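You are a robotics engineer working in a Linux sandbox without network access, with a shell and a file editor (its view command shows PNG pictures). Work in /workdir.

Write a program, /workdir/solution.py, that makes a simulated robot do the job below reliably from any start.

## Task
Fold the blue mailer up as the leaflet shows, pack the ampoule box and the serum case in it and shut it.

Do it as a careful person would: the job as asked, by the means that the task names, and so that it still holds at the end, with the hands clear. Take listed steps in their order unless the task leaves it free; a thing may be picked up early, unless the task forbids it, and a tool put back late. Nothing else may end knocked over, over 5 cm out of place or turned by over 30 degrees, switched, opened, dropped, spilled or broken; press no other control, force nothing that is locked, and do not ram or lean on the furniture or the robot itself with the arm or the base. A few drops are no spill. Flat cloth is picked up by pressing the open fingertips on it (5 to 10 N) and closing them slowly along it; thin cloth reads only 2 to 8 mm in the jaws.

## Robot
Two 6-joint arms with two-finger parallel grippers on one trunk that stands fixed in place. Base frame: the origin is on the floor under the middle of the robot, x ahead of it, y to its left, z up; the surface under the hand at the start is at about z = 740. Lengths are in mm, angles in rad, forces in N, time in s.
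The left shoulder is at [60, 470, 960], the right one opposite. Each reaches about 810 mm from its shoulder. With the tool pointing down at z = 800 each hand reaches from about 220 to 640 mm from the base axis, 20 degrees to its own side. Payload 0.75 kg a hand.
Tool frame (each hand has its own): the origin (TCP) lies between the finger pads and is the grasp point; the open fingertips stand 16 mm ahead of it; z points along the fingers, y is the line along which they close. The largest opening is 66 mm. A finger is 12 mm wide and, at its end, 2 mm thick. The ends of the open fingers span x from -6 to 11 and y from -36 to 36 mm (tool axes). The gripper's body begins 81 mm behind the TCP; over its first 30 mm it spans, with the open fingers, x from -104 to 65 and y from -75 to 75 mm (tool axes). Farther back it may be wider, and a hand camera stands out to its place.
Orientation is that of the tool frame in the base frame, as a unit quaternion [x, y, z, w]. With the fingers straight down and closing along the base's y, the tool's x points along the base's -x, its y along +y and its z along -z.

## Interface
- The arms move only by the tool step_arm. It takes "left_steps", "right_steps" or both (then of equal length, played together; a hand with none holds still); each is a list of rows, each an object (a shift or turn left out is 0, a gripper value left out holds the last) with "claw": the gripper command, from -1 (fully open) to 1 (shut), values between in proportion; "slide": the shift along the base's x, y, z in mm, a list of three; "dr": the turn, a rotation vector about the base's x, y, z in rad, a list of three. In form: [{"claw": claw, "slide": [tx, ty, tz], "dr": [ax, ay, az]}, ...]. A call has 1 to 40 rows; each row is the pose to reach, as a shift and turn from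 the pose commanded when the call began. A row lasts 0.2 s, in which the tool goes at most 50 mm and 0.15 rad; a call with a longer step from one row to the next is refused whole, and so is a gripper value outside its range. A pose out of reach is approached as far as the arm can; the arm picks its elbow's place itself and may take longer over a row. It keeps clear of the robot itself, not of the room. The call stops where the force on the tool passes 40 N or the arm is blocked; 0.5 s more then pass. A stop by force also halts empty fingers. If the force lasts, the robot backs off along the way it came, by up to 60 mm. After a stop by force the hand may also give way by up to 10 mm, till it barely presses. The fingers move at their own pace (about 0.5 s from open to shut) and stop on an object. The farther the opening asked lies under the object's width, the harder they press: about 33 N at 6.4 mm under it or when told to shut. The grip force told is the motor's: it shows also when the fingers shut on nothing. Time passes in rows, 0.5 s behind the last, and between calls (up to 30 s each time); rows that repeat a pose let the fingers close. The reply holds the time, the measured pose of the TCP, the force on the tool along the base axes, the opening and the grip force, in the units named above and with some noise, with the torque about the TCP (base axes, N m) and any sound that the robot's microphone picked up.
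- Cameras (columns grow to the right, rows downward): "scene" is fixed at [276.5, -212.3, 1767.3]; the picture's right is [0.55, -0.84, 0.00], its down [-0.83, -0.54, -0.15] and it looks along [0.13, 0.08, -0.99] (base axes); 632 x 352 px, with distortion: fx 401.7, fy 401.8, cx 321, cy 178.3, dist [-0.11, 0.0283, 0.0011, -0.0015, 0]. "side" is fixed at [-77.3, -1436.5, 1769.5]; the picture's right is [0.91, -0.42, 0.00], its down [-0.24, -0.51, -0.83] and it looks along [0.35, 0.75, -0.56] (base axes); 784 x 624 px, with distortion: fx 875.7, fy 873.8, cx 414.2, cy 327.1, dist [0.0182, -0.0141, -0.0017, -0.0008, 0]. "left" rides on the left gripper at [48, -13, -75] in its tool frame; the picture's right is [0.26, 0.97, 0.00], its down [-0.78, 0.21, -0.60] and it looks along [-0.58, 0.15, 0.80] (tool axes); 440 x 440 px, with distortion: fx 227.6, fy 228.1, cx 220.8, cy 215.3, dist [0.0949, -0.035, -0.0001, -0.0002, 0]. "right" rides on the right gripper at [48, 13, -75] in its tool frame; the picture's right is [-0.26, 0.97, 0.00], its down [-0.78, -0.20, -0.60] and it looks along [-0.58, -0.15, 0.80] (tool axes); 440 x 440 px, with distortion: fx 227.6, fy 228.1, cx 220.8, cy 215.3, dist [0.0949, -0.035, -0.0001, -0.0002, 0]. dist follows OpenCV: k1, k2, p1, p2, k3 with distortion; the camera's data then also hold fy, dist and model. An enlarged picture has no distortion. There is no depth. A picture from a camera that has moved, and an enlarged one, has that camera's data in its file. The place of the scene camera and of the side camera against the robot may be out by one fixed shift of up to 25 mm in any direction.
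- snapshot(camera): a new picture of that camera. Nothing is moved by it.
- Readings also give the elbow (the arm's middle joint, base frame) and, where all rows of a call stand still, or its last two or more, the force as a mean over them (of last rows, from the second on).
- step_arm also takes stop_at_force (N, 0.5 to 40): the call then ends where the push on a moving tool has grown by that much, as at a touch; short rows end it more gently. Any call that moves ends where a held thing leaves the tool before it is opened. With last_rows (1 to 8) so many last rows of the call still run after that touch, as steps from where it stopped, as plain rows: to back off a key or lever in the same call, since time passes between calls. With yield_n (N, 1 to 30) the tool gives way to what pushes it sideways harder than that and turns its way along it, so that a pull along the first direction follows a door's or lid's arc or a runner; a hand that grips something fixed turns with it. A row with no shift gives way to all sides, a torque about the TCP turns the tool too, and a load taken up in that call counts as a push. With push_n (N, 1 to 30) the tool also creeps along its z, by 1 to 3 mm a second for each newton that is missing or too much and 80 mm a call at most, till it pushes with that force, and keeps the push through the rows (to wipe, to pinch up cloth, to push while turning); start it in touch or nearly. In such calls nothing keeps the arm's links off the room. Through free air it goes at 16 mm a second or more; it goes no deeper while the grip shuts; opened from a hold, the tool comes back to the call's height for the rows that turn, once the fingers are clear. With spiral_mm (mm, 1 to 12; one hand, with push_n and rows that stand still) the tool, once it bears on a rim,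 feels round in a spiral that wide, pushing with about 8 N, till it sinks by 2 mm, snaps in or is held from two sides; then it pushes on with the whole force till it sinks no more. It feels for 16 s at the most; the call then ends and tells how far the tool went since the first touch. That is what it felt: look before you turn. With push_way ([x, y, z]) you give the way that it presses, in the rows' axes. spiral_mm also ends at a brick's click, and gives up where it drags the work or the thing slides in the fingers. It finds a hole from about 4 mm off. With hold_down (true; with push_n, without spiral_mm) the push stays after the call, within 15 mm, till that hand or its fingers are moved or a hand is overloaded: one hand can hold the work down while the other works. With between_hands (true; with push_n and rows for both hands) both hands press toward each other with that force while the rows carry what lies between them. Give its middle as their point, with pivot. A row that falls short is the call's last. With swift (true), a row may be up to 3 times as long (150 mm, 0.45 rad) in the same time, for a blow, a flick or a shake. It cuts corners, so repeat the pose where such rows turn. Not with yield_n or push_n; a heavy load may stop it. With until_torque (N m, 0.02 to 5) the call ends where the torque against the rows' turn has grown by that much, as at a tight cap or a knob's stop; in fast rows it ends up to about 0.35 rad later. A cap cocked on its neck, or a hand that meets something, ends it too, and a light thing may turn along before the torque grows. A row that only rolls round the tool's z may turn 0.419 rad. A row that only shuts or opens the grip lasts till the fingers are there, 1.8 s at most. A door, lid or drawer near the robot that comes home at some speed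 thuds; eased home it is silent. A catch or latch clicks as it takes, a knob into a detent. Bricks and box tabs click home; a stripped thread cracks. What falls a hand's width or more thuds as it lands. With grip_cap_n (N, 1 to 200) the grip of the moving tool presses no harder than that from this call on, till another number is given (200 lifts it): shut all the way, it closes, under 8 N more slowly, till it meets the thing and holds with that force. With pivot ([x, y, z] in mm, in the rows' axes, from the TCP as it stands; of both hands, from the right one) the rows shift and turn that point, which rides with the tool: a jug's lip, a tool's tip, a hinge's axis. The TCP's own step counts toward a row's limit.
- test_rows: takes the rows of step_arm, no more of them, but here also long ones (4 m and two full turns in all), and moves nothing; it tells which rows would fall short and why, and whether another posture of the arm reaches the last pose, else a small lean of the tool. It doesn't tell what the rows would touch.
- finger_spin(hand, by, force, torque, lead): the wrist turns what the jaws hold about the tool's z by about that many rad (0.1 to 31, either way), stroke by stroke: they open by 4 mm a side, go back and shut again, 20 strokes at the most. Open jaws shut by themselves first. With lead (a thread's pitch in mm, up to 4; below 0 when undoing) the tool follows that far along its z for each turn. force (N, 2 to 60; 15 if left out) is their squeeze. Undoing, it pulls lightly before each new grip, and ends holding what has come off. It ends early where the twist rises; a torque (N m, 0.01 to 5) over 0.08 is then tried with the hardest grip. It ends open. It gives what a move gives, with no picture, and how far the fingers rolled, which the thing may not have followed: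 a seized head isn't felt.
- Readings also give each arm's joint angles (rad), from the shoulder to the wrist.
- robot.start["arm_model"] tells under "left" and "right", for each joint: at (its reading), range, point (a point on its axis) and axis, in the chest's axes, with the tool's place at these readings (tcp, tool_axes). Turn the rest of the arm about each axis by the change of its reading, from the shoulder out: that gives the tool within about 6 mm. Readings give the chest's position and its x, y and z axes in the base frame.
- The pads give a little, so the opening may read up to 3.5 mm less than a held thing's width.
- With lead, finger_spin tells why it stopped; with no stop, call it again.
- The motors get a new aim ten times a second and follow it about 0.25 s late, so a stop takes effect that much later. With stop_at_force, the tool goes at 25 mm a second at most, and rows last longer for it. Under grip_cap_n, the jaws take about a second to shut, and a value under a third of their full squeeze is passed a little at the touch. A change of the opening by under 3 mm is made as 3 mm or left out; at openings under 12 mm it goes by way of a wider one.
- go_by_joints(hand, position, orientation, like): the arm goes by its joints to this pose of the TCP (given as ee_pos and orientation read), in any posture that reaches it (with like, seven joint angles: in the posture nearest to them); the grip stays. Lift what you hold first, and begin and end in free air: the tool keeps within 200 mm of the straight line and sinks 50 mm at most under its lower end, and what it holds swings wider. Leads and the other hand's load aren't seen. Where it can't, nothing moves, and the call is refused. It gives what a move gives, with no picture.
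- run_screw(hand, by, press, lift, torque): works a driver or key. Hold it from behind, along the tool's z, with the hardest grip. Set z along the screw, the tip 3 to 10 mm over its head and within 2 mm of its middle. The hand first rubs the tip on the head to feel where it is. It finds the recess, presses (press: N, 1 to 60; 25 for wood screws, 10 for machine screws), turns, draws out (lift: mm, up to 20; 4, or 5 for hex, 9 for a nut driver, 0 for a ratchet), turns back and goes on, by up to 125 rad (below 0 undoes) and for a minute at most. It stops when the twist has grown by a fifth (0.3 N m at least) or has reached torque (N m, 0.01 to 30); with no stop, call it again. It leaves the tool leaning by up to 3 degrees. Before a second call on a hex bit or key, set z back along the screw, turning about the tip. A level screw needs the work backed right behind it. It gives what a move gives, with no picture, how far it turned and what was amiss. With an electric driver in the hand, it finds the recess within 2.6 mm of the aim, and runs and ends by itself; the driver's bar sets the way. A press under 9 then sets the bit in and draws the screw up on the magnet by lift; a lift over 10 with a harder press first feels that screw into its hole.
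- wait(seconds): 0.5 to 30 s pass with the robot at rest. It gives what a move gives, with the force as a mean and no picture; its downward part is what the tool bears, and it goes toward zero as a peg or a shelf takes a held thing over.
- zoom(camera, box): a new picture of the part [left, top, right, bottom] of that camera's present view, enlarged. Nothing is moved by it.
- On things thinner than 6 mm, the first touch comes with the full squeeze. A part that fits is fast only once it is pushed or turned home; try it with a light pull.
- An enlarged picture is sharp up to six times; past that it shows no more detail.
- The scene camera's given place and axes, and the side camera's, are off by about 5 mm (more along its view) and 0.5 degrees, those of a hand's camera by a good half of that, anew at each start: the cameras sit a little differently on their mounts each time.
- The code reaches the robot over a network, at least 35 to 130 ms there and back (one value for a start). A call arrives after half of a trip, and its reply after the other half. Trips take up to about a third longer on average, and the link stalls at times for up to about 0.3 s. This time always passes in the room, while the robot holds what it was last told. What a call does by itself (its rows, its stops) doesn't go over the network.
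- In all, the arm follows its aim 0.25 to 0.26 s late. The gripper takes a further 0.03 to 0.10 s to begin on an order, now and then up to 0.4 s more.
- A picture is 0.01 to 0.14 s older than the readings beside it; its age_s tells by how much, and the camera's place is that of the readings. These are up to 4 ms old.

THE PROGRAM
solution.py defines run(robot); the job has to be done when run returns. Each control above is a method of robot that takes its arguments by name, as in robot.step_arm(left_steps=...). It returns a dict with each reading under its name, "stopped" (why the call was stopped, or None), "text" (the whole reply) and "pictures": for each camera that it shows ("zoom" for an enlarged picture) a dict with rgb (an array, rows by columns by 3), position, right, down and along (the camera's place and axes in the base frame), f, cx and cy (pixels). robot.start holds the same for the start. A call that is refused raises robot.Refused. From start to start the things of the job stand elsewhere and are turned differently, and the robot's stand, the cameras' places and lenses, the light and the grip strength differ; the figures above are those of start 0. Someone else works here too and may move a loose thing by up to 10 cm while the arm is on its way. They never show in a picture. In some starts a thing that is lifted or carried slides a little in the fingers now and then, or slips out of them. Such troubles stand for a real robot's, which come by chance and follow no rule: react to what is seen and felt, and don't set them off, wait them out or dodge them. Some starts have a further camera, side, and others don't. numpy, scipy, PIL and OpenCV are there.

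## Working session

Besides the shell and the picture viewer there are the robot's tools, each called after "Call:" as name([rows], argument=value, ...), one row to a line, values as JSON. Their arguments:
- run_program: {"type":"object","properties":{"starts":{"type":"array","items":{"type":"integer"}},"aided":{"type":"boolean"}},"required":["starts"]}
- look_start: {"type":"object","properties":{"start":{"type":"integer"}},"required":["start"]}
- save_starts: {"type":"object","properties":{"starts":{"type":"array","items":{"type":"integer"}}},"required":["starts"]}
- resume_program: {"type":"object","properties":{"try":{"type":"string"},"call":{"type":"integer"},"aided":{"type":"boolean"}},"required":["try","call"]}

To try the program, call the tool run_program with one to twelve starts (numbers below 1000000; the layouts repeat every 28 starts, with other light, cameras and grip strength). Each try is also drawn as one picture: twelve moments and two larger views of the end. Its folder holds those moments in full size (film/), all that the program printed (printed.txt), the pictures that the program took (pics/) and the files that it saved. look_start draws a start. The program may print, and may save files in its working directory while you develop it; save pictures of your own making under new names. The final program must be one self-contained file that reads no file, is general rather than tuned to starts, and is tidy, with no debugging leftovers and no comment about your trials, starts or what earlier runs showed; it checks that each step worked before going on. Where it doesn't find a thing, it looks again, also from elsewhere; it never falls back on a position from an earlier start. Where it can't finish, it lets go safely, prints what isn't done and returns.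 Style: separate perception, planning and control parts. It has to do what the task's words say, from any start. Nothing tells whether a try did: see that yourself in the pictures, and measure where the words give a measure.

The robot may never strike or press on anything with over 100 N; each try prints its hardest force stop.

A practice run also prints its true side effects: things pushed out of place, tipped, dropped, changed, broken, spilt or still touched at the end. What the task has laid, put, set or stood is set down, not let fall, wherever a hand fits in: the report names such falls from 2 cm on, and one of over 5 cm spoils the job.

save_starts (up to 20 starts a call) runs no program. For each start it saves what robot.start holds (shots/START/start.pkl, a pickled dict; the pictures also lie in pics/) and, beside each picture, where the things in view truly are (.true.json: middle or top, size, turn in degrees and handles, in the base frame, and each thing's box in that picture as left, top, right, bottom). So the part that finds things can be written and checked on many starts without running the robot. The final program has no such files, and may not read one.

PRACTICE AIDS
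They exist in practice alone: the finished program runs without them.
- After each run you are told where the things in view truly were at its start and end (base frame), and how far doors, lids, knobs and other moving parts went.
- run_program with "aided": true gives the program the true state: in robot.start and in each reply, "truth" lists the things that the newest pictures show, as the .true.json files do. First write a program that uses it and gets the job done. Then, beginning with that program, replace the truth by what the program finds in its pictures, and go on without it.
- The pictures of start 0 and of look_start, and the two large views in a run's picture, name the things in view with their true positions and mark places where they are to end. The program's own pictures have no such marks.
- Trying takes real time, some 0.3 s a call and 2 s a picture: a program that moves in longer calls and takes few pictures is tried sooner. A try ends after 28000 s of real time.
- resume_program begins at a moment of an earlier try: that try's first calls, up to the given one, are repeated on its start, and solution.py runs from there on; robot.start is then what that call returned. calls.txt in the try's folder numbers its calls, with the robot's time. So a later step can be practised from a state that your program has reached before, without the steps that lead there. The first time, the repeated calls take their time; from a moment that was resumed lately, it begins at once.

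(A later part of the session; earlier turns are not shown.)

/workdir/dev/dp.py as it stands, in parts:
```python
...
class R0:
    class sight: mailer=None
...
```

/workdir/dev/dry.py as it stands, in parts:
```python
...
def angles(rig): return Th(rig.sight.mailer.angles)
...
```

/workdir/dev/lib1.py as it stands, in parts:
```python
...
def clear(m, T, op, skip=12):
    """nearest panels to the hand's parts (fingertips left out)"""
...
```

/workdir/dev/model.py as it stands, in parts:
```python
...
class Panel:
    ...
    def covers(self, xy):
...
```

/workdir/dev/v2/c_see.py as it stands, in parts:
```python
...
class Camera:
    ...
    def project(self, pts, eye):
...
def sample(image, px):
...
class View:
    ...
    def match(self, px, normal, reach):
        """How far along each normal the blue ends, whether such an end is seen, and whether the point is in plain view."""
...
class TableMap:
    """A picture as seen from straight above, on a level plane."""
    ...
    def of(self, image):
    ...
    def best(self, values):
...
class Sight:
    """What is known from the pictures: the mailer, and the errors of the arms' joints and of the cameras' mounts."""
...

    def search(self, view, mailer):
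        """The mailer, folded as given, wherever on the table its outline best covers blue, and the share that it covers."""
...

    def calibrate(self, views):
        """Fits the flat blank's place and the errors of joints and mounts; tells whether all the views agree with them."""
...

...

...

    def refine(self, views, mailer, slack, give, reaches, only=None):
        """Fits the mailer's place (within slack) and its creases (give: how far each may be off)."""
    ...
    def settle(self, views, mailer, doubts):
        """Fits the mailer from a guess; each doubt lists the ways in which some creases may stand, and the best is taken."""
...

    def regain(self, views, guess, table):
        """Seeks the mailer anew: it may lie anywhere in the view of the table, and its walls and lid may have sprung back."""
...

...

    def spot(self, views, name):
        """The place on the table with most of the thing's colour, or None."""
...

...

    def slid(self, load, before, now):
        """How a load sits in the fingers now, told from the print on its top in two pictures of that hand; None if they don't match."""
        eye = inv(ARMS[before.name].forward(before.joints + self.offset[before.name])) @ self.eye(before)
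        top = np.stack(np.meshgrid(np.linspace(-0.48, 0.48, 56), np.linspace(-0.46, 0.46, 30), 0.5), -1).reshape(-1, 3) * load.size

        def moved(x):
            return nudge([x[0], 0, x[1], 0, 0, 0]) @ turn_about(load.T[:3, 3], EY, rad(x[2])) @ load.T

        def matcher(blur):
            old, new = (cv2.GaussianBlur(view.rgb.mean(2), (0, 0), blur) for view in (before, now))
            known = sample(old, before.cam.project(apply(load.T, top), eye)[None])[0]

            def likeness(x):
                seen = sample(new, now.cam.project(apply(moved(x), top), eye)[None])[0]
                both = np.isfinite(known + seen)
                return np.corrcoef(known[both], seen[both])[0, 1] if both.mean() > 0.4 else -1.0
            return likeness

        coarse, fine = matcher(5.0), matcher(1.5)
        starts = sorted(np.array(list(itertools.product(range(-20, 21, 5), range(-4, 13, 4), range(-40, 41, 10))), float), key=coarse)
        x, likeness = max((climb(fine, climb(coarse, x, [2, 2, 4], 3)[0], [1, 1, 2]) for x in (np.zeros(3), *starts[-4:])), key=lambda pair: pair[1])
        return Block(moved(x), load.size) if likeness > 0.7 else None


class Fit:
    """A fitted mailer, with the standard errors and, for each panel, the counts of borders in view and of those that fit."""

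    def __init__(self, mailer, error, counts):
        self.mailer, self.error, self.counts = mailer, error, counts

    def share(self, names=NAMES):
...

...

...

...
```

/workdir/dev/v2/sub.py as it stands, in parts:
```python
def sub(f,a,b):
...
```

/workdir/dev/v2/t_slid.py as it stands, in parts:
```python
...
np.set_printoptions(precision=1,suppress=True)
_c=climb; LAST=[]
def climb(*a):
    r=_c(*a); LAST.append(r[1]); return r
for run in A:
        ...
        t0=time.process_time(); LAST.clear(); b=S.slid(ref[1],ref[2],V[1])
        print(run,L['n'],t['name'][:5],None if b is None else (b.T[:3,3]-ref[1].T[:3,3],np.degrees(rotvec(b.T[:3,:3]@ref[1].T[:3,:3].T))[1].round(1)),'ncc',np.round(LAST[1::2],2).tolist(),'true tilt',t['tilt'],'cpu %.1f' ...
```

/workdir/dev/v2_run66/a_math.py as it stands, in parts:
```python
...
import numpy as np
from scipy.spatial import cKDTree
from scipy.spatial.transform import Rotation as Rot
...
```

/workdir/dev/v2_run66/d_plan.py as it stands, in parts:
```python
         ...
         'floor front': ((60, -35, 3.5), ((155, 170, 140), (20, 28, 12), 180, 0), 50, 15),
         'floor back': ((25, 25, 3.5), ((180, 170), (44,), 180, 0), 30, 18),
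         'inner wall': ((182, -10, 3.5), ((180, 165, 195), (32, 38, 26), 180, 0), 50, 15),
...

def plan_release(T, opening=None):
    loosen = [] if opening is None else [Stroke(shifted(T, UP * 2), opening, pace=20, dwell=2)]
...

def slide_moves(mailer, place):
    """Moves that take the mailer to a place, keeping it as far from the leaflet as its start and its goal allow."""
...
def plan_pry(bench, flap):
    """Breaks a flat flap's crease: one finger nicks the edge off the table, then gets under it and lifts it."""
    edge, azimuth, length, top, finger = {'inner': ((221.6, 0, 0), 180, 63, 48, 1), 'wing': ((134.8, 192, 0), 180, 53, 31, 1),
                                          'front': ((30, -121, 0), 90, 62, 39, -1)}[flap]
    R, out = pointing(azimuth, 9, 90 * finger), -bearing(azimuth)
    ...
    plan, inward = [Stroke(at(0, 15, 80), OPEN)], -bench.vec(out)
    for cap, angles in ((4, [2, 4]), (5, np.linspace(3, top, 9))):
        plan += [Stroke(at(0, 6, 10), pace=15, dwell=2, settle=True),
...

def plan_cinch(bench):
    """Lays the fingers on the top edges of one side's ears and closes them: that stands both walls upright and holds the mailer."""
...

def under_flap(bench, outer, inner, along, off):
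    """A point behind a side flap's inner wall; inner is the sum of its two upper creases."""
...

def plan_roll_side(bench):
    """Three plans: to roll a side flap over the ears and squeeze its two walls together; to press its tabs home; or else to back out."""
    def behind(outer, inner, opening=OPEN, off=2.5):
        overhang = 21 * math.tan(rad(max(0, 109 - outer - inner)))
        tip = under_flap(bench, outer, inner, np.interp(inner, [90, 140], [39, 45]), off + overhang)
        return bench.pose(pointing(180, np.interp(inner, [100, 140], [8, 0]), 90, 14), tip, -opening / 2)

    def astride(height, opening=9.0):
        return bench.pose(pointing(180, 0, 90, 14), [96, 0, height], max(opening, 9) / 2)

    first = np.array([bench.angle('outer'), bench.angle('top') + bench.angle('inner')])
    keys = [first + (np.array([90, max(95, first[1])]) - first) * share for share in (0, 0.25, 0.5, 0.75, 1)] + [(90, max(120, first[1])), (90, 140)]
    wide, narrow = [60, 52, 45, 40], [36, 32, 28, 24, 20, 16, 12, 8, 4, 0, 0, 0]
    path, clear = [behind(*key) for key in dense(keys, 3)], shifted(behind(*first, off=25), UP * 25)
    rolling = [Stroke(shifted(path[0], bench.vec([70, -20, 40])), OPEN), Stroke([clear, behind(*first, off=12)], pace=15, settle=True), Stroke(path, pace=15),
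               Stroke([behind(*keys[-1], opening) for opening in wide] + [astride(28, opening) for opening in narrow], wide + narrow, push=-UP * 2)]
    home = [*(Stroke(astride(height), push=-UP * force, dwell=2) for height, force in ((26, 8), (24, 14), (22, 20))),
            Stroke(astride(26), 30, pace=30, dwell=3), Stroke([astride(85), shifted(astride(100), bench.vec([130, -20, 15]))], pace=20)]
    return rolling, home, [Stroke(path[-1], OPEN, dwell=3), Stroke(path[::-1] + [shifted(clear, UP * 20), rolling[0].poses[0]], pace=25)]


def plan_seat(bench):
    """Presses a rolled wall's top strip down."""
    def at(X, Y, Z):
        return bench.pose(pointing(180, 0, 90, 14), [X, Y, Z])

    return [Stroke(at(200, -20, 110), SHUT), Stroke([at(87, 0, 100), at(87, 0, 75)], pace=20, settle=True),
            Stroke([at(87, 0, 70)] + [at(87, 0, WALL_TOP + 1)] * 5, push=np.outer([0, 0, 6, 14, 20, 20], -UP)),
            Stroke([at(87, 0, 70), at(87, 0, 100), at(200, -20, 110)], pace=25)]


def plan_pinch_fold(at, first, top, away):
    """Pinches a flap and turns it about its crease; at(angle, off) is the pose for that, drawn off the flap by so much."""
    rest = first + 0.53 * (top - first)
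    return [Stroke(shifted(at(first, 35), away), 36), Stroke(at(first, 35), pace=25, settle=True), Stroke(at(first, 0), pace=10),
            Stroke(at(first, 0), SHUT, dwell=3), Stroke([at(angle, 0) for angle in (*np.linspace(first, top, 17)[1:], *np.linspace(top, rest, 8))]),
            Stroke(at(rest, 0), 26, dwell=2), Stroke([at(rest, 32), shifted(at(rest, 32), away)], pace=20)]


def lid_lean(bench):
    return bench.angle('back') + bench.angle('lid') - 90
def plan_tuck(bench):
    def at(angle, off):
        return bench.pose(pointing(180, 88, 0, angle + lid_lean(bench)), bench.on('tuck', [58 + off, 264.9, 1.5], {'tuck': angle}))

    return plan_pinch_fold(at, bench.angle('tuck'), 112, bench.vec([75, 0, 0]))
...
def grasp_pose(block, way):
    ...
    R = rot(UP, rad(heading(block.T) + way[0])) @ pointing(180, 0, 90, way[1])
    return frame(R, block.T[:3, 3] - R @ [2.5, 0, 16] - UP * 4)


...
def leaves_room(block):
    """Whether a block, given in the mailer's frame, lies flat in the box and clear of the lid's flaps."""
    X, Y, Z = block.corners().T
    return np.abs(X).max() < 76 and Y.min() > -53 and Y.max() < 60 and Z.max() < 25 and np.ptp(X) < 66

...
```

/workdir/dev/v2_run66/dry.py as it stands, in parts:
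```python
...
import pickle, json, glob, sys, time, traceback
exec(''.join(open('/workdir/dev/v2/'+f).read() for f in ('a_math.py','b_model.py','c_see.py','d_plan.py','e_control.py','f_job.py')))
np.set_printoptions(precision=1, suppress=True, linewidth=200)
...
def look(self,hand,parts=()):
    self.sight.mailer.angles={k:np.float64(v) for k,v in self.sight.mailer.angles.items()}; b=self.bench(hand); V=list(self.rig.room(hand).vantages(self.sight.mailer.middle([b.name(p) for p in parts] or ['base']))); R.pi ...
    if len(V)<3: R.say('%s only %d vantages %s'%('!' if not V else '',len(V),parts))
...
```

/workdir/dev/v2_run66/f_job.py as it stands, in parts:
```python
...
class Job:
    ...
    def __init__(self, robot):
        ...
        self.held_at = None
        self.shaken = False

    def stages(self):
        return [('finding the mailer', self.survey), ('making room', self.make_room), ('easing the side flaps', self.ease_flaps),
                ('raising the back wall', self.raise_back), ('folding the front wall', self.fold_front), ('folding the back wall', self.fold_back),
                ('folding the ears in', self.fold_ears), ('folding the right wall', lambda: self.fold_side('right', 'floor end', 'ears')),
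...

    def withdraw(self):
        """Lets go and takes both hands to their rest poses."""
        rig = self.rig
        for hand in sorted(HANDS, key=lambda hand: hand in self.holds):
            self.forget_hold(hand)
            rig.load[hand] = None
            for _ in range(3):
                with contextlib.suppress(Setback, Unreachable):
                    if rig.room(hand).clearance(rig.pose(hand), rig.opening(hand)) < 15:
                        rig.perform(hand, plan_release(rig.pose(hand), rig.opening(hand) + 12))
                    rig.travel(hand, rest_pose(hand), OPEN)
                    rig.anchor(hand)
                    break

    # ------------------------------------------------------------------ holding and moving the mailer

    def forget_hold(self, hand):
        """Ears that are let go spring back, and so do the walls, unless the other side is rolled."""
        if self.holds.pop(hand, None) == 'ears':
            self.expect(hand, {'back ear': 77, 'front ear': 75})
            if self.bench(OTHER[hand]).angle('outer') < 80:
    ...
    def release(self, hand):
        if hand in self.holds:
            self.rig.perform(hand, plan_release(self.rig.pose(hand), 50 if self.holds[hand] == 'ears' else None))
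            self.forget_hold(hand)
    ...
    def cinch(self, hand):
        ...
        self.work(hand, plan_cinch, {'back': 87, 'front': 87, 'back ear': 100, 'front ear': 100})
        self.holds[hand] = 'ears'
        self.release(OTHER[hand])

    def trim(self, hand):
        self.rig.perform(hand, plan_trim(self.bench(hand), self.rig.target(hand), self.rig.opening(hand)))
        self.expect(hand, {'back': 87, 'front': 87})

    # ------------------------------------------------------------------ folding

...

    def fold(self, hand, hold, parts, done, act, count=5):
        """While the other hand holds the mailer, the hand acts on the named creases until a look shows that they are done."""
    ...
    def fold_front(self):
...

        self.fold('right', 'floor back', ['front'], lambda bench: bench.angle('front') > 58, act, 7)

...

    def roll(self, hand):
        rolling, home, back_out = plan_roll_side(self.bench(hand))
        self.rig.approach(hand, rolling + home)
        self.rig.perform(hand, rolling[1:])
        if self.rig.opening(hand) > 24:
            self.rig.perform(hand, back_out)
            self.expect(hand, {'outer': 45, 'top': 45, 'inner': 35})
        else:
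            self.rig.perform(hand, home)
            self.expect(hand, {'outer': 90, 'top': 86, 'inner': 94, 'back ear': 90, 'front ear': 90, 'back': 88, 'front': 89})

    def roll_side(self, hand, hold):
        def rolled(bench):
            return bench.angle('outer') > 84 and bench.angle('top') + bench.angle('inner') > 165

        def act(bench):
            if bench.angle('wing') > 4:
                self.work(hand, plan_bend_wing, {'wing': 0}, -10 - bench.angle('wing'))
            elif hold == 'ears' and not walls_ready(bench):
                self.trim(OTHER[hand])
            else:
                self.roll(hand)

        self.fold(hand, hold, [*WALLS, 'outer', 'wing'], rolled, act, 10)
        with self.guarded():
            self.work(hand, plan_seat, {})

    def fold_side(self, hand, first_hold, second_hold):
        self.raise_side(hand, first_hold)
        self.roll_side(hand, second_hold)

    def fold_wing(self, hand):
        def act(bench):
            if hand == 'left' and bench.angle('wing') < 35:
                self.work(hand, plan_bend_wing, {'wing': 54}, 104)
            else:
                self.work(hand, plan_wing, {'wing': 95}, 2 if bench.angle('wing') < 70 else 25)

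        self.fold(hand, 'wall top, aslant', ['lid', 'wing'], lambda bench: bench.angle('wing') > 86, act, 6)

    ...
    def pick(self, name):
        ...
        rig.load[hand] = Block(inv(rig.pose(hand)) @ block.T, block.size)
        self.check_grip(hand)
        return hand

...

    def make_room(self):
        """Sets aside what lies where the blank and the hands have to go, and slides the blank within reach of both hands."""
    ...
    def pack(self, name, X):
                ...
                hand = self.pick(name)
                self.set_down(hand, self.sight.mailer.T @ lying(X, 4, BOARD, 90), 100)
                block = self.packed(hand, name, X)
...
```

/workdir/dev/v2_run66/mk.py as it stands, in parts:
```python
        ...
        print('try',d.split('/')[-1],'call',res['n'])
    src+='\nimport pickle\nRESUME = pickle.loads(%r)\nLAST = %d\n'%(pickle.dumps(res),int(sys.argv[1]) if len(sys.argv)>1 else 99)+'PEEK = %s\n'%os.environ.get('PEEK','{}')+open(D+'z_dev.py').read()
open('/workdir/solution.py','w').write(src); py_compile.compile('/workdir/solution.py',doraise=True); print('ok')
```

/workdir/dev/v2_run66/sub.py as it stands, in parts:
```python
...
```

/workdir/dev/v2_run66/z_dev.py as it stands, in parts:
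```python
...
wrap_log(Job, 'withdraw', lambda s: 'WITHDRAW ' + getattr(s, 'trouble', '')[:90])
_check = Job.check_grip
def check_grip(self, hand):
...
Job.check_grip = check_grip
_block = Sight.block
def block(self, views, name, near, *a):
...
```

View /workdir/tmp/a.png

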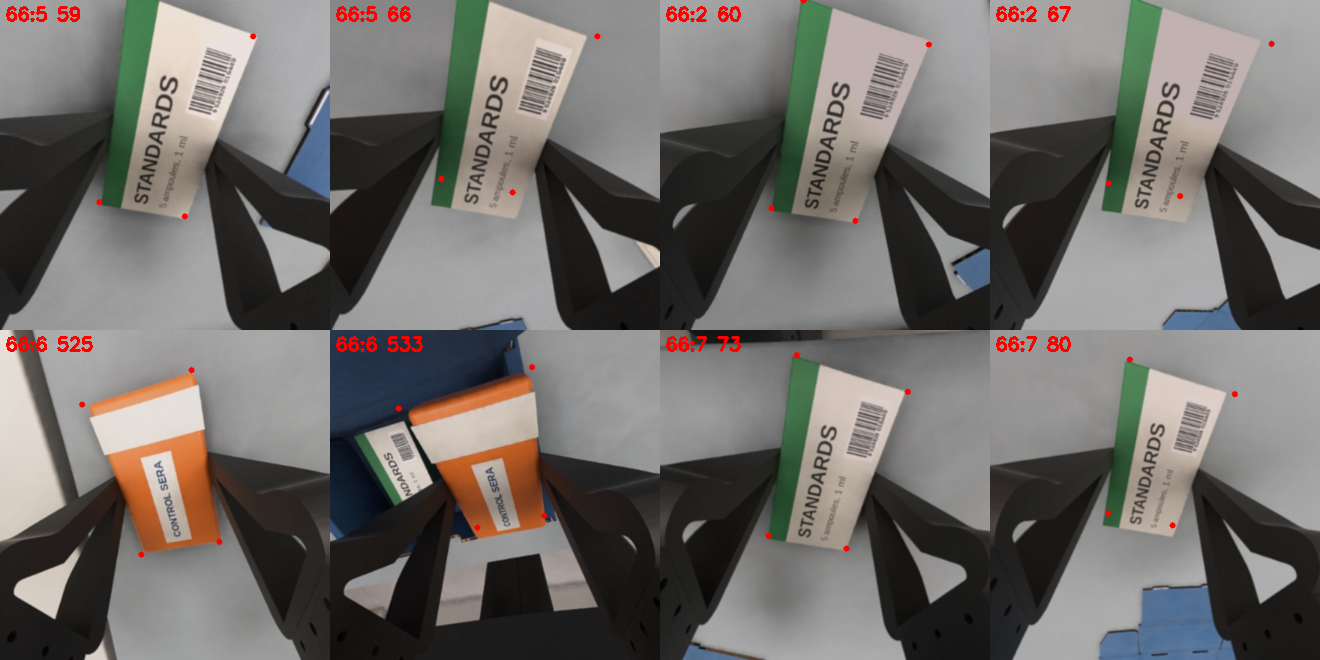

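```bash
cd /workdir/dev/v2; cat > /tmp/e1.py <<'E'
from sub import *
between('c_see.py', '''    def slid(self''', '''

class Fit:''', '''    def slid(self, load, before, now):
        """How a load sits in the fingers now, told from the print on its top in two pictures of that hand; None if they don't match."""
        eye = inv(ARMS[before.name].forward(before.joints + self.offset[before.name])) @ self.eye(before)
        top = np.stack(np.meshgrid(np.linspace(-0.48, 0.48, 72), np.linspace(-0.46, 0.46, 38), 0.5), -1).reshape(-1, 3) * load.size
        old, new = (np.log(cv2.GaussianBlur(view.rgb.mean(2), (0, 0), 1.2) + 8) for view in (before, now))

        def moved(x):
            return nudge([x[0], 0, x[1], 0, 0, 0]) @ turn_about(load.T[:3, 3], EY, rad(x[2])) @ load.T

        def marks(image, x, blur):
            """The top as seen from straight above, without its shading."""
            face = sample(image, now.cam.project(apply(moved(x), top), eye).reshape(38, 72, 2))
            seen = np.isfinite(face)
            face = np.where(seen, face, face[seen].mean() if seen.any() else 0).astype(np.float32)
            face = (cv2.GaussianBlur(face, (0, 0), blur) - cv2.GaussianBlur(face, (0, 0), 3 * blur)) * seen
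            return face.ravel() / (np.linalg.norm(face) + 0.5)

        def mismatch(blur):
            known = marks(old, np.zeros(3), blur)
            return lambda x: -known @ marks(new, x, blur)

        def improved(x, cost, step):
            return minimize(cost, x, method='Nelder-Mead', options={'initial_simplex': x + np.vstack([np.zeros(3), np.diag([1, 1, 3])]) * step,
                                                                    'xatol': 0.1, 'fatol': 0.002}).x

        coarse, fine = mismatch(2.0), mismatch(0.8)
        starts = sorted(np.array(list(itertools.product(range(-20, 21, 4), range(-6, 13, 3), range(-40, 41, 8))), float), key=coarse)
        x = min((improved(x, fine, 1) for x in (np.zeros(3), *(improved(x, coarse, 2) for x in starts[:4]))), key=fine)
        return Block(moved(x), load.size) if fine(x) < -0.5 else None
''')
sub('a_math.py','from scipy.spatial import','from scipy.optimize import minimize\nfrom scipy.spatial import')
E
PYTHONPATH=. python3 /tmp/e1.py; sed -i 's/^_c=climb; LAST=\[\]/_c=minimize; LAST=[]/; s/^def climb(\*a):/def minimize(*a,**k):/; s/r=_c(\*a); LAST.append(r\[1\])/r=_c(*a,**k); LAST.append(-r.fun)/; s/LAST\[1::2\]/LAST[4:]/' t_slid.py;  python3 t_slid.py 66:5 66:6 66:7 66:2 66:9 | sed 's/np.float64//; s/array//'
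```

```text
66:5 62 ampou (([ 0.,  0., -0.]), (0.1)) ncc [0.82, 0.82, 0.82, 0.7, 0.7] true tilt 0 cpu 0.3
66:5 66 ampou (([-0.,  0., -0.]), (-0.0)) ncc [0.81, 0.81, 0.7, 0.7, 0.7] true tilt 1 cpu 0.3
66:5 465 ampou (([ 0.1,  0. , -0.1]), (0.2)) ncc [0.82, 0.82, 0.82, 0.82, 0.82] true tilt 0 cpu 0.3
66:5 469 ampou (([-1.1,  0. , -2. ]), (24.2)) ncc [0.81, 0.81, 0.81, 0.81, 0.81] true tilt 24 cpu 0.3
66:5 519 ampou None ncc [0.3, 0.3, 0.3, 0.3, 0.3] true tilt 180 cpu 0.3
66:5 523 ampou None ncc [0.3, 0.3, 0.3, 0.3, 0.3] true tilt 180 cpu 0.3
66:5 577 serum (([ 0.1,  0. , -0.1]), (0.6)) ncc [0.76, 0.76, 0.76, 0.76, 0.76] true tilt 1 cpu 0.3
66:5 582 serum (([-0.2,  0. ,  0.5]), (0.3)) ncc [0.71, 0.71, 0.71, 0.71, 0.71] true tilt 1 cpu 0.3
66:6 61 ampou (([ 0.,  0., -0.]), (0.0)) ncc [0.81, 0.81, 0.81, 0.81, 0.69] true tilt 0 cpu 0.3
66:6 65 ampou (([0., 0., 0.]), (0.1)) ncc [0.81, 0.81, 0.81, 0.69, 0.69] true tilt 0 cpu 0.3
66:6 482 ampou (([ 0.1,  0. , -0.1]), (0.2)) ncc [0.81, 0.81, 0.81, 0.81, 0.81] true tilt 1 cpu 0.3
66:6 486 ampou (([-0.1,  0. ,  0.1]), (-0.2)) ncc [0.8, 0.8, 0.8, 0.8, 0.8] true tilt 1 cpu 0.3
66:6 528 serum (([-0.1,  0. ,  0.3]), (0.2)) ncc [0.76, 0.76, 0.76, 0.76, 0.76] true tilt 0 cpu 0.3
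66:6 533 serum (([0.3, 0. , 0.9]), (17.6)) ncc [0.74, 0.74, 0.74, 0.74, 0.74] true tilt 18 cpu 0.3
66:7 76 ampou (([ 0.,  0., -0.]), (-0.0)) ncc [0.81, 0.81, 0.81, 0.81, 0.81] true tilt 0 cpu 0.3
66:7 80 ampou (([-1.8,  0. , 11.6]), (2.6)) ncc [0.66, 0.8, 0.8, 0.8, 0.8] true tilt 3 cpu 0.3
66:2 63 ampou (([ 0.,  0., -0.]), (0.2)) ncc [0.81, 0.81, 0.81, 0.81, 0.81] true tilt 0 cpu 0.3
66:2 67 ampou (([0., 0., 0.]), (0.2)) ncc [0.81, 0.81, 0.81, 0.81, 0.81] true tilt 0 cpu 0.3
66:2 521 ampou (([-0.,  0.,  0.]), (0.0)) ncc [0.8, 0.8, 0.8, 0.8, 0.8] true tilt 0 cpu 0.3
66:2 525 ampou (([ 0.1,  0. , -0.1]), (0.1)) ncc [0.8, 0.8, 0.8, 0.8, 0.8] true tilt 0 cpu 0.3
66:2 567 serum (([-0.2,  0. ,  0.2]), (0.1)) ncc [0.75, 0.75, 0.75, 0.75, 0.75] true tilt 1 cpu 0.3
66:2 571 serum (([-0.9,  0. ,  0.9]), (-1.3)) ncc [0.74, 0.74, 0.74, 0.74, 0.74] true tilt 0 cpu 0.3
66:9 61 ampou (([-0.,  0.,  0.]), (0.0)) ncc [0.8, 0.8, 0.8, 0.8, 0.8] true tilt 0 cpu 0.3
66:9 65 ampou (([-0.1,  0. ,  0. ]), (0.0)) ncc [0.8, 0.8, 0.69, 0.69, 0.69] true tilt 1 cpu 0.3
66:9 467 ampou (([ 0. ,  0. , -0.1]), (0.0)) ncc [0.8, 0.8, 0.8, 0.8, 0.8] true tilt 0 cpu 0.3
66:9 471 ampou (([-0. ,  0. ,  0.1]), (-0.2)) ncc [0.8, 0.8, 0.8, 0.8, 0.8] true tilt 1 cpu 0.3
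66:9 513 serum (([0. , 0. , 0.3]), (0.4)) ncc [0.75, 0.75, 0.75, 0.75, 0.75] true tilt 0 cpu 0.3
66:9 517 serum (([-1.4,  0. ,  3.1]), (-1.7)) ncc [0.68, 0.68, 0.68, 0.68, 0.68] true tilt 0 cpu 0.3
```

```bash
cd /workdir/dev/v2; cat > /tmp/e2.py <<'E'
from sub import *
P='d_plan.py'; J='f_job.py'
# ---- cinch and trim
between(P,'def plan_cinch(bench):','def under_flap(','''def ear_edge(bench, wall, angle, ear=100):
    """The point of an ear's top edge on which a cinching finger lies."""
    return bench.on(wall + ' ear', [134.8, 108.9 if wall == 'back' else -108.9, 1.5], {wall: angle, wall + ' ear': ear})


def across(bench, rear, fore):
    """The pose and the opening with which the fingers lie on two such points."""
    opening, y = min(OPEN, np.linalg.norm(rear - fore) - 5), unit(rear - fore)
    R = axes(np.cross(y, np.cross(pointing(180, 70.5, 0)[:, 2], y)), -y)
    return bench.pose(R, rear - R @ [14.4, -2.5, -25], -opening / 2), opening


def plan_cinch(bench):
    """Lays the fingers on the top edges of one side's ears and closes them: that stands both walls upright and holds the mailer."""
    back, front, back_ear, front_ear = (bench.angle(part) for part in ('back', 'front', 'back ear', 'front ear'))
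    fore = ear_edge(bench, 'front', front, front_ear)
    spanned = next((a for a in np.arange(back, 95) if np.linalg.norm(ear_edge(bench, 'back', a, back_ear) - fore) < 71), 95)

    def hooked(angle, lift, up=0.0):
        rear, way = ear_edge(bench, 'back', angle, back_ear) + UP * up, fore - ear_edge(bench, 'back', spanned, back_ear)
        way[2] = fore[2] + lift + up - rear[2]
        return across(bench, rear, rear + unit(way) * 71)[0]

    closing = [across(bench, ear_edge(bench, 'back', a, b), ear_edge(bench, 'front', c, d))
               for a, b, c, d in dense([(spanned, back_ear, front, front_ear), (96, 100, 89, 100)], 8)[1:]]
    return [Stroke(shifted(hooked(back, 11, 45), bench.vec([30, 0, 0])), OPEN), Stroke(hooked(back, 11, 10), pace=15, settle=True),
            Stroke([hooked(back, 11, up) for up in (5, 0, 0, 0)], push=np.outer([0, 1, 3, 4], -UP)),
            Stroke([hooked(angle, 11) for angle in np.linspace(back, spanned, 8)], push=-UP * 4),
            Stroke([hooked(spanned, lift) for lift in (7, 3, 0, -1, -1)], push=np.outer([4, 4, 5, 6, 7], -UP)),
            Stroke([T for T, _ in closing], [opening for _, opening in closing], push=np.outer(np.linspace(8, 14, 8), -UP))]


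def walls_ready(bench, leeway):
    """A side flap rolls only between walls that lean out a very little: else it lands on their ears, or on their top edges."""
    return abs(bench.angle('front') - 86.8) < 2.3 + leeway and abs(bench.angle('back') - 87.3) < 2.3 + leeway


def plan_trim(bench, T, opening):
    """Moves the cinching fingers, and with them the ears under them, so as to set both walls as a side flap needs them."""
    have = np.array([bench.angle('back'), bench.angle('front')])
    (A, wide), (B, wanted) = (across(bench, ear_edge(bench, 'back', back), ear_edge(bench, 'front', front))
                              for back, front in (have, have + np.clip([87.3, 86.8] - have, -3, 3)))
    goal = frame(B[:3, :3] @ A[:3, :3].T @ T[:3, :3], T[:3, 3] + B[:3, 3] - A[:3, 3])
    change = math.copysign(max(abs(wanted - wide), 3.2), wanted - wide)
    return [Stroke([blend(T, goal, t) for t in (0.25, 0.5, 0.75, 1)], opening + change if abs(wanted - wide) > 1.9 else None, dwell=2)]


''')
# ---- roll
between(P,'def plan_roll_side(bench):','def plan_seat(','''def plan_roll_side(bench):
    """Four plans: to roll a side flap over the ears and squeeze its two walls together; to squeeze anew; to press its tabs home; to back out.

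    A finger behind the inner wall rolls it; a flap that is curled already is stood up by a finger behind its outer wall."""
    def behind(outer, inner, opening=OPEN, off=2.5):
        overhang = 21 * math.tan(rad(max(0, 109 - outer - inner)))
        tip = under_flap(bench, outer, inner, np.interp(inner, [90, 140], [39, 45]), off + overhang)
        return bench.pose(pointing(180, np.interp(inner, [100, 140], [8, 0]), 90, 14), tip, -opening / 2)

    def forked(outer):
        tip = bench.on('outer', [149, 0, -1], {'outer': outer})
        return bench.pose(pointing(180, np.interp(outer, [15, 45, 90], [55, 40, 8]), 90, 14), tip, OPEN / 2)

    def astride(height, opening=9.0, tilt=-6):
        return bench.pose(pointing(180, tilt, 90, 14), [96, 0, height], max(opening, 9) / 2)

    def squeeze(openings):
        return [astride(np.interp(opening, [20, 36], [21, 28]), opening, np.interp(opening, [20, 36], [-6, 0])) for opening in openings]

    first = np.array([bench.angle('outer'), bench.angle('top') + bench.angle('inner')])
    wide, narrow = [60, 54, 49, 44, 40], [36, 32, 28, 24, 20, 16, 12, 8, 4, 0, 0, 0]
    if first[1] < 75:
        keys = [first + ((90, 95) - first) * share for share in (0, 0.25, 0.5, 0.75, 1)] + [(90, 120), (90, 140)]
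        path, near = [behind(*key) for key in dense(keys, 3)], [shifted(behind(*first, off=25), UP * 25), behind(*first, off=12)]
        closing = [behind(90, 140, opening) for opening in wide]
    else:
        path = [forked(outer) for outer in np.linspace(first[0] - 8, 90, 12)]
        near = [shifted(path[0], -path[0][:3, 2] * distance) for distance in (60, 25)]
        closing = [blend(path[-1], behind(90, 140, 40), (OPEN - opening) / (OPEN - 40)) for opening in wide]
    start = shifted(near[0], bench.vec([45, -20, 10]))
    rolling = [Stroke(start, OPEN), Stroke(near, pace=15, settle=True), Stroke(path, pace=15),
               Stroke(closing + squeeze(narrow), wide + narrow, push=-UP * 2)]
    again = [Stroke(squeeze([30]), 30, dwell=2), Stroke(squeeze(narrow[3:]), narrow[3:])]
    home = [*(Stroke(astride(height, tilt=tilt), push=-UP * force, dwell=2) for height, tilt, force in ((20, -2, 8), (18, 2, 14), (16, 4, 22))),
            Stroke(astride(22, tilt=0), 30, pace=30, dwell=3),
            Stroke([astride(85, tilt=0), shifted(astride(100, tilt=0), bench.vec([130, -20, 15]))], pace=20)]
    back_out = [Stroke(behind(90, 140), OPEN, dwell=3), Stroke([*(forked(outer) for outer in (90, 70, 50, 35)), start], pace=15)]
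    return rolling, again, home, back_out


''')
between(J,'    def roll(self, hand):','    def fold_side(','''    def roll(self, hand):
        rig, (rolling, again, home, back_out) = self.rig, plan_roll_side(self.bench(hand))
        rig.approach(hand, rolling + home + back_out)
        rig.perform(hand, rolling[1:])
        for _ in range(2):
            if 14.5 < rig.opening(hand) <= 24:
                rig.perform(hand, again)
        if rig.opening(hand) > 24:
            rig.perform(hand, back_out)
            self.expect(hand, {'outer': 45, 'top': 45, 'inner': 35})
        else:
            rig.perform(hand, home)
            self.expect(hand, {'outer': 90, 'top': 86, 'inner': 94, 'back ear': 90, 'front ear': 90, 'back': 88, 'front': 89})

    def roll_side(self, hand, hold):
        def rolled(bench):
            return bench.angle('outer') > 84 and bench.angle('top') + bench.angle('inner') > 165

        def act(bench):
            if bench.angle('wing') > 4:
                self.work(hand, plan_bend_wing, {'wing': 0}, -10 - bench.angle('wing'))
            elif hold != 'ears' or walls_ready(bench, 0.7 * self.trims):
                self.roll(hand)
            elif self.trims < 2:
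                self.trim(OTHER[hand])
            else:
                self.release_both()

        self.fold(hand, hold, [*WALLS, 'outer', 'wing'], rolled, act, 14)
        with self.guarded():
            self.work(hand, plan_seat, {})

''')
sub(J,"        self.holds[hand] = 'ears'\n","        self.holds[hand], self.trims = 'ears', 0\n")
sub(J,"        self.expect(hand, {'back': 87, 'front': 87})\n","        self.expect(hand, {'back': 87, 'front': 87})\n        self.trims += 1\n")
sub(J,"        self.shaken = False\n\n    def stages","        self.shaken = False\n        self.trims = 0\n        self.gripped = None\n\n    def stages")
# ---- release
between(P,'def plan_release(','def slide_moves(','''def plan_release(T, lift=10):
    return [Stroke([shifted(T, UP * lift), shifted(T, UP * lift - T[:3, 2] * 110)], pace=20)]


''')
sub(J,"plan_release(self.rig.pose(hand), 50 if self.holds[hand] == 'ears' else None)","plan_release(self.rig.pose(hand), 35 if self.holds[hand] == 'ears' else 10)")
between(J,'    def withdraw(self):','    # ------------------------------------------------------------------ holding','''    def withdraw(self):
        """Sets down what is carried, lets go and takes both hands to their rest poses."""
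        rig = self.rig
        for hand in sorted(HANDS, key=lambda hand: hand in self.holds):
            if rig.load[hand] is not None:
                with contextlib.suppress(Setback, Unreachable):
                    self.set_down(hand, SPARE_PLACES[hand], 100)
            loosen = [] if hand in self.holds else [Stroke(shifted(rig.pose(hand), UP * 2), rig.opening(hand) + 12, pace=20, dwell=2)]
            self.forget_hold(hand)
            rig.load[hand] = None
            for _ in range(3):
                with contextlib.suppress(Setback, Unreachable):
                    if rig.room(hand).clearance(rig.pose(hand), rig.opening(hand)) < 15:
                        strokes, loosen = loosen + plan_release(rig.pose(hand)), []
                        rig.perform(hand, strokes)
                    rig.travel(hand, rest_pose(hand), OPEN)
                    rig.anchor(hand)
                    break

''')
# ---- pry
sub(P,'''    edge, azimuth, length, top, finger = {'inner': ((221.6, 0, 0), 180, 63, 48, 1), 'wing': ((134.8, 192, 0), 180, 53, 31, 1),
                                          'front': ((30, -121, 0), 90, 62, 39, -1)}[flap]''','''    edge, azimuth, length, top, finger, grip = {'inner': ((221.6, 0, 0), 180, 63, 48, 1, 4), 'wing': ((134.8, 192, 0), 180, 53, 31, 1, 4),
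                                                'front': ((30, -121, 0), 90, 62, 39, -1, 6)}[flap]''')
sub(P,"((4, [2, 4]), (5, np.linspace(3, top, 9)))","((grip, [2, 4]), (grip + 1, np.linspace(3, top, 9)))")
sub(P,"(44,), 180, 0), 30, 18)","(44,), 180, 0), 30, 14)")
sub(J,"done, act, count=5):","done, act, count=7):")
sub(J,"bench.angle('front') > 58, act, 7)","bench.angle('front') > 58, act, 10)")
sub(J,"bench.angle('wing') > 86, act, 6)","bench.angle('wing') > 86, act)")
# ---- carrying
sub(P,"R @ [2.5, 0, 16] - UP * 4)\n",'''R @ [2.5, 0, 16] - UP * (block.size[2] / 2 - 3.5))


def placing_pose(hand, load, place, leans):
    """The tool's pose that sets a load on a place, as level as the allowed leans of the hand let it."""
    def pose(turn):
        R = (place @ lying(0, 0, 0, turn) @ inv(load.T))[:3, :3]
        lean = math.asin(R[2, 0])
        R = R @ rot(EY, np.clip(lean, *np.radians(leans)) - lean)
        pts = np.vstack([load.corners(), [[-3, 0, 17], [8, 0, 17]]]) @ R.T
        return frame(R, place[:3, 3] - [*(R @ load.T[:3, 3])[:2], pts[:, 2].min()])

    return max(map(pose, (0, 180)), key=lambda T: ease(hand, [T, shifted(T, UP * 90)]) + 0.5 * T[0, 0])
''')
between(J,"        self.check_grip(hand)\n        return hand",'    def make_room(','''        self.gripped = rig.load[hand], rig.view(hand)
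        return hand

    def check_load(self, hand):
        """Makes sure that the hand still holds its load, and measures how that has slid in the fingers."""
        rig = self.rig
        if abs(rig.opening(hand) - rig.load[hand].size[1]) > 4.5:
            rig.load[hand] = None
            raise Setback('the %s hand holds nothing' % hand)
        rig.load[hand] = self.sight.slid(*self.gripped, rig.view(hand)) or rig.load[hand]

    def set_down(self, hand, place, height, leans=(-8, 30)):
        """Carries the load at the given height over a place, and sets it down there."""
        def goal(up):
            self.check_load(hand)
            return shifted(placing_pose(hand, rig.load[hand], place, leans), UP * up)

        rig = self.rig
        rise = goal(height)[2, 3] - rig.target(hand)[2, 3]
        rig.perform(hand, [Stroke(shifted(rig.target(hand), UP * rise), pace=15)])
        rig.travel(hand, goal(height))
        rig.perform(hand, [Stroke(goal(height - 15), pace=10, settle=True)])
        rig.perform(hand, [Stroke(goal(28), pace=12)])
        T = goal(0)
        rig.perform(hand, [Stroke(shifted(T, UP * 10), pace=8), Stroke(T, pace=4)])
        rig.load[hand] = None
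        rig.perform(hand, [Stroke(T, rig.opening(hand) + 7, dwell=3), Stroke(shifted(T, UP * 40), pace=10), Stroke(shifted(T, UP * 100), pace=25)])

''')
sub(J,"lying(X, 4, BOARD, 90), 100)","lying(X, 4, BOARD, 90), 100, (8, 24))")
sub(P,"Z.max() < 25 and np.ptp(X) < 66","Z.max() < 57 and np.ptp(X) < 66")
sub(P,"lies flat in the box and clear","lies in the box and clear")
# ---- dev
between('z_dev.py','_check = Job.check_grip','_block = Sight.block','''_check = Job.check_load
def check_load(self, hand):
    FRESH.clear(); T = self.rig.pose(hand)
    try: _check(self, hand)
    finally:
        load = self.rig.load[hand]; t = min((TRUTH[n] for n in GOODS if n in TRUTH), key=lambda t: np.linalg.norm(T[:3, 3] - t['centre'])) if TRUTH else None
        print(' %d grip %.1f' % (SPY.n, self.rig.opening(hand)), 'held', load and (load.T[:3, 3], '%.0f' % deg(math.acos(min(1, (T @ load.T)[2, 2])))), t and ('true', apply(inv(T), t['centre']), t['tilt']))
Job.check_load = check_load
''')
E
PYTHONPATH=. python3 /tmp/e2.py; grep -n "check_grip" *.py
```

```text
(no output)
```

```bash
cd /workdir/dev/v2; cat > /tmp/e3.py <<'E'
from sub import *
P='d_plan.py'
sub(P,"Stroke([*(forked(outer) for outer in (90, 70, 50, 35)), start], pace=15)]","Stroke([forked(90), shifted(forked(90), UP * 70), home[-1].poses[-1]], pace=15)]")
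E
PYTHONPATH=. python3 /tmp/e3.py; cat > t_wing.py <<'E'
exec(''.join(open('/workdir/dev/v2/'+f).read() for f in ('a_math.py','b_model.py','c_see.py','d_plan.py')))
A={n:0.0 for n in PANELS}
A.update({'back':88,'front':89,'tuck':53,'left wing':90})
for h in HANDS: A.update({h+' outer':90,h+' top':90,h+' inner':90,h+' back ear':90,h+' front ear':90})
M=Mailer(lying(380,-60,740,-90),A); B=Bench('right',M)
def dist(m,name,pts): return PANELS[name].distance(apply(inv(m.frames()[name]),pts)).min()
for tilt,Y in ((10,203),(25,203),(35,200),(45,198),(55,196)):
    out=[]
    for a in (0,30,50,65,80,95,104):
        T=B.pose(pointing(180-a,tilt,180,lid_lean(B)),B.on('wing',[121.6-(tilt-10)/8,Y,1.5],{'wing':a}))
        q=posture('right',T); m=M.folded({'right wing':a})
        out.append('%d: %.0f/%.0f e%.1f q4 %.2f q5 %.1f'%(a,dist(m,'tuck',hull(T,3)),dist(m,'tuck',hull(T,26)),ease('right',[T]),q[4],q[5]))
    print(tilt,' | '.join(out))
E
python3 t_wing.py
```

```text
10 0: 25/25 e1.0 q4 1.15 q5 -1.1 | 30: 11/8 e1.0 q4 1.04 q5 -0.5 | 50: 4/3 e1.0 q4 1.01 q5 -0.0 | 65: 0/0 e1.0 q4 1.03 q5 0.3 | 80: 0/0 e1.0 q4 1.07 q5 0.6 | 95: 1/1 e1.0 q4 1.13 q5 0.9 | 104: 0/0 e1.0 q4 1.17 q5 1.1
25 0: 38/38 e1.0 q4 0.99 q5 -1.3 | 30: 25/25 e1.0 q4 0.70 q5 -0.7 | 50: 13/12 e1.0 q4 0.62 q5 -0.0 | 65: 7/6 e1.0 q4 0.67 q5 0.5 | 80: 3/3 e1.0 q4 0.78 q5 0.9 | 95: 0/0 e1.0 q4 0.93 q5 1.2 | 104: 0/0 e1.0 q4 1.03 q5 1.4
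35 0: 42/43 e1.0 q4 0.93 q5 -1.6 | 30: 33/32 e1.0 q4 0.50 q5 -1.0 | 50: 22/22 e0.9 q4 0.34 q5 -0.0 | 65: 14/13 e1.0 q4 0.43 q5 0.8 | 80: 5/5 e1.0 q4 0.63 q5 1.2 | 95: 1/1 e1.0 q4 0.85 q5 1.5 | 104: 1/3 e1.0 q4 0.98 q5 1.6
45 0: 45/47 e1.0 q4 0.93 q5 -1.8 | 30: 40/39 e1.0 q4 0.40 q5 -1.6 | 50: 31/31 e0.1 q4 0.05 q5 -0.2 | 65: 23/24 e0.7 q4 0.29 q5 1.5 | 80: 15/15 e1.0 q4 0.57 q5 1.7 | 95: 8/7 e1.0 q4 0.83 q5 1.8 | 104: 3/1 e1.0 q4 0.99 q5 1.8Traceback (most recent call last):
  File "/workdir/dev/v2/t_wing.py", line 11, in <module>
    q=posture('right',T); m=M.folded({'right wing':a})
  File "<string>", line 825, in posture
Unreachable: the right hand cannot reach where it has to
```

```bash
cd /workdir/dev/v2; cat > /tmp/e4.py <<'E'
from sub import *
P='d_plan.py'; J='f_job.py'; C='c_see.py'
sub(P,'''    def at(angle, off):
        return bench.pose(pointing(180 - angle, 10, 180, lid_lean(bench)), bench.on('wing', [121.6, 203 + off, 1.5], {'wing': angle}))
''','''    """Bends a wing with fingers that come from above; they lean away from the tuck where that is bent already."""
    def at(angle, off):
        R = pointing(180 - angle, 27 if bench.angle('tuck') > 20 else 10, 180, lid_lean(bench))
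        return bench.pose(R, bench.on('wing', [121, 203 + off, 1.5], {'wing': angle}))
''')
sub(J,'''            if hand == 'left' and bench.angle('wing') < 35:
                self.work(hand, plan_bend_wing, {'wing': 54}, 104)
''','''            if bench.angle('wing') < 24:
                top = 72 if bench.angle('tuck') > 20 else 104
                self.work(hand, plan_bend_wing, {'wing': top / 2}, top)
''')
between(C,'    def search(self','    def calibrate(','''    def search(self, view, mailer, reach=2000, turn=180):
        """The mailer, folded as given, where its outline best covers blue within reach of its place, and the share that it covers."""
        table = TableMap(view, self.eye(view), TABLE_Z + BOARD)
        blue = table.of(np.where(view.robot > 0, 0, np.clip((view.blue - 0.3) / 0.1, -0.3, 1)))
        allowed = (np.hypot(table.x - mailer.T[0, 3], table.y - mailer.T[1, 3]) < reach) & (table.x < 600)
        found, half = [], 110
        for yaw in heading(mailer.T) + np.arange(-turn, turn, 3):
            turned = mailer.placed(lying(*mailer.T[:3, 3], yaw))
            shape = np.zeros((2 * half + 1,) * 2, np.float32)
            for outline in turned.outlines():
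                cells = table.cells(outline) - (turned.T[:2, 3] - table.origin) / table.PITCH + half
                cv2.fillPoly(shape, [np.round(cells * 8).astype(np.int32)], 1, shift=3)
            value, x, y = table.best(cv2.filter2D(blue, -1, shape, borderType=cv2.BORDER_CONSTANT) * allowed)
            found.append((value, value / shape.sum(), x, y, yaw))
        _, share, x, y, yaw = max(found)
        return mailer.placed(lying(x, y, TABLE_Z, yaw)), share

''')
between(C,'    def regain(self','    def spot(','''    def regain(self, views, guess, doubts, table):
        """Seeks the mailer anew: it may have been pushed or turned, and its walls and lid may have sprung back."""
        stances = [{}]
        if guess.angles['right outer'] > 80:
            stances += [{'lid': angle} for angle in (0, 48, 90) if abs(angle - guess.angles['lid']) > 15]
        elif guess.angles['back'] > 10:
            stances += [{'back': angle} for angle in (5, 25, 45, 60, 75, 89)]
        give = {name: 9.0 if guess.angles[name] > 10 else 1.0 for name in self.CREASES}
        starts = [self.search(table, guess.folded(stance), 150, 51)[0] for stance in stances]
        starts += [starts[0].moved([0, 0, rad(turn)]) for turn in (-9, 9)]
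        fits = sorted((self.refine(views, start, 15, give, [24, 16, 10, 6, 4]) for start in starts), key=Fit.merit)
        return max((self.doubt_misfits(views, self.settle(views, fit.mailer, doubts)) for fit in fits[-3:]), key=Fit.merit)

    def follow(self, views, guess, doubts, whole_table):
        """As settle; where the mailer isn't as guessed, it is sought in the view that whole_table gives."""
        fit = self.settle(views, guess, doubts)
        if fit.share() < 0.62:
            fit = max(fit, self.regain(views, guess, doubts, whole_table()), key=Fit.merit)
        return self.doubt_misfits(views, fit)

''')
E
PYTHONPATH=. python3 /tmp/e4.py; python3 t_follow.py 66:5 657 673 686 699 712 725;  python3 t_follow.py 66:6 632 648 655; cat t_see.py
```

```text
657 4 sh 0.90 cpu 16.4 at 364 -37 -101 err 3.3 2.3 0.4
673 4 sh 0.89 cpu 17.5 at 369 -36 -100 err 4.6 1.8 0.6
686 4 sh 0.88 cpu 17.6 at 369 -36 -100 err 4.6 1.9 0.6
699 4 sh 0.89 cpu 17.2 at 369 -36 -100 err 4.6 1.9 0.6
712 4 sh 0.88 cpu 16.4 at 369 -36 -100 err 4.7 1.9 0.6
725 4 sh 0.89 cpu 16.4 at 369 -36 -100 err 4.5 1.9 0.6
632 4 sh 0.52 cpu 29.8 at 355 -64 -105 err 0.7 4.4 0.4 *lid=89/2 *tuck=95/51 *RW=76/19
648 4 sh 0.42 cpu 24.2 at 345 -54 -107 err 14.2 -28.4 10.8 *lid=7/2 *RW=120/19
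655 2 sh 0.82 cpu 6.0 at 329 -28 -118 err -1.7 -2.3 0.0
import pickle, json, glob, time
exec(''.join(open('/workdir/dev/v2/'+f).read() for f in ('a_math.py','b_model.py','c_see.py')))
np.set_printoptions(precision=1, suppress=True, linewidth=200)
for s in range(14):
    st=pickle.load(open(f'shots/{s}/start.pkl','rb')); T={}
    for f in glob.glob(f'shots/{s}/pics/*.true.json'):
        d=json.load(open(f))
        for t in (d if isinstance(d,list) else d.get('things',d)): T[t['name']]=t
    S=Sight(); cam=Camera(st['pictures']['scene']); v=View('scene',cam,table_colour([cam]))
    t0=time.time(); m,share=S.search(v,Mailer(lying(350,-100,740,-90))); t1=time.time()
    fit=S.refine([v],m,10,{},[6,4,3]); S.mailer=fit.mailer; t2=time.time()
    t=T['blue mailer']
    print(s,'share %.2f'%share,m.T[:2,3]-t['centre'][:2],'%.0f'%(heading(m.T)-t['yaw']),'| fit',fit.mailer.T[:2,3]-t['centre'][:2],'%.1f %.2f'%(heading(fit.mailer.T)-t['yaw'],fit.share()),'%.1fs %.1fs'%(t1-t0,t2-t1),end=' ')
    for n in GOODS:
        p=S.spot([v],n); b=None if p is None else S.block([v],n,p)
        print('|',n[0],None if p is None else p[:2]-T[n]['centre'][:2], None if b is None else (b.T[:2,3]-T[n]['centre'][:2],round((heading(b.T)-T[n]['yaw']+90)%180-90),b.size[2]),end=' ')
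    print('%.1fs'%(time.time()-t2), '%.2f'%S.bareness(v,[555,245],55))
```

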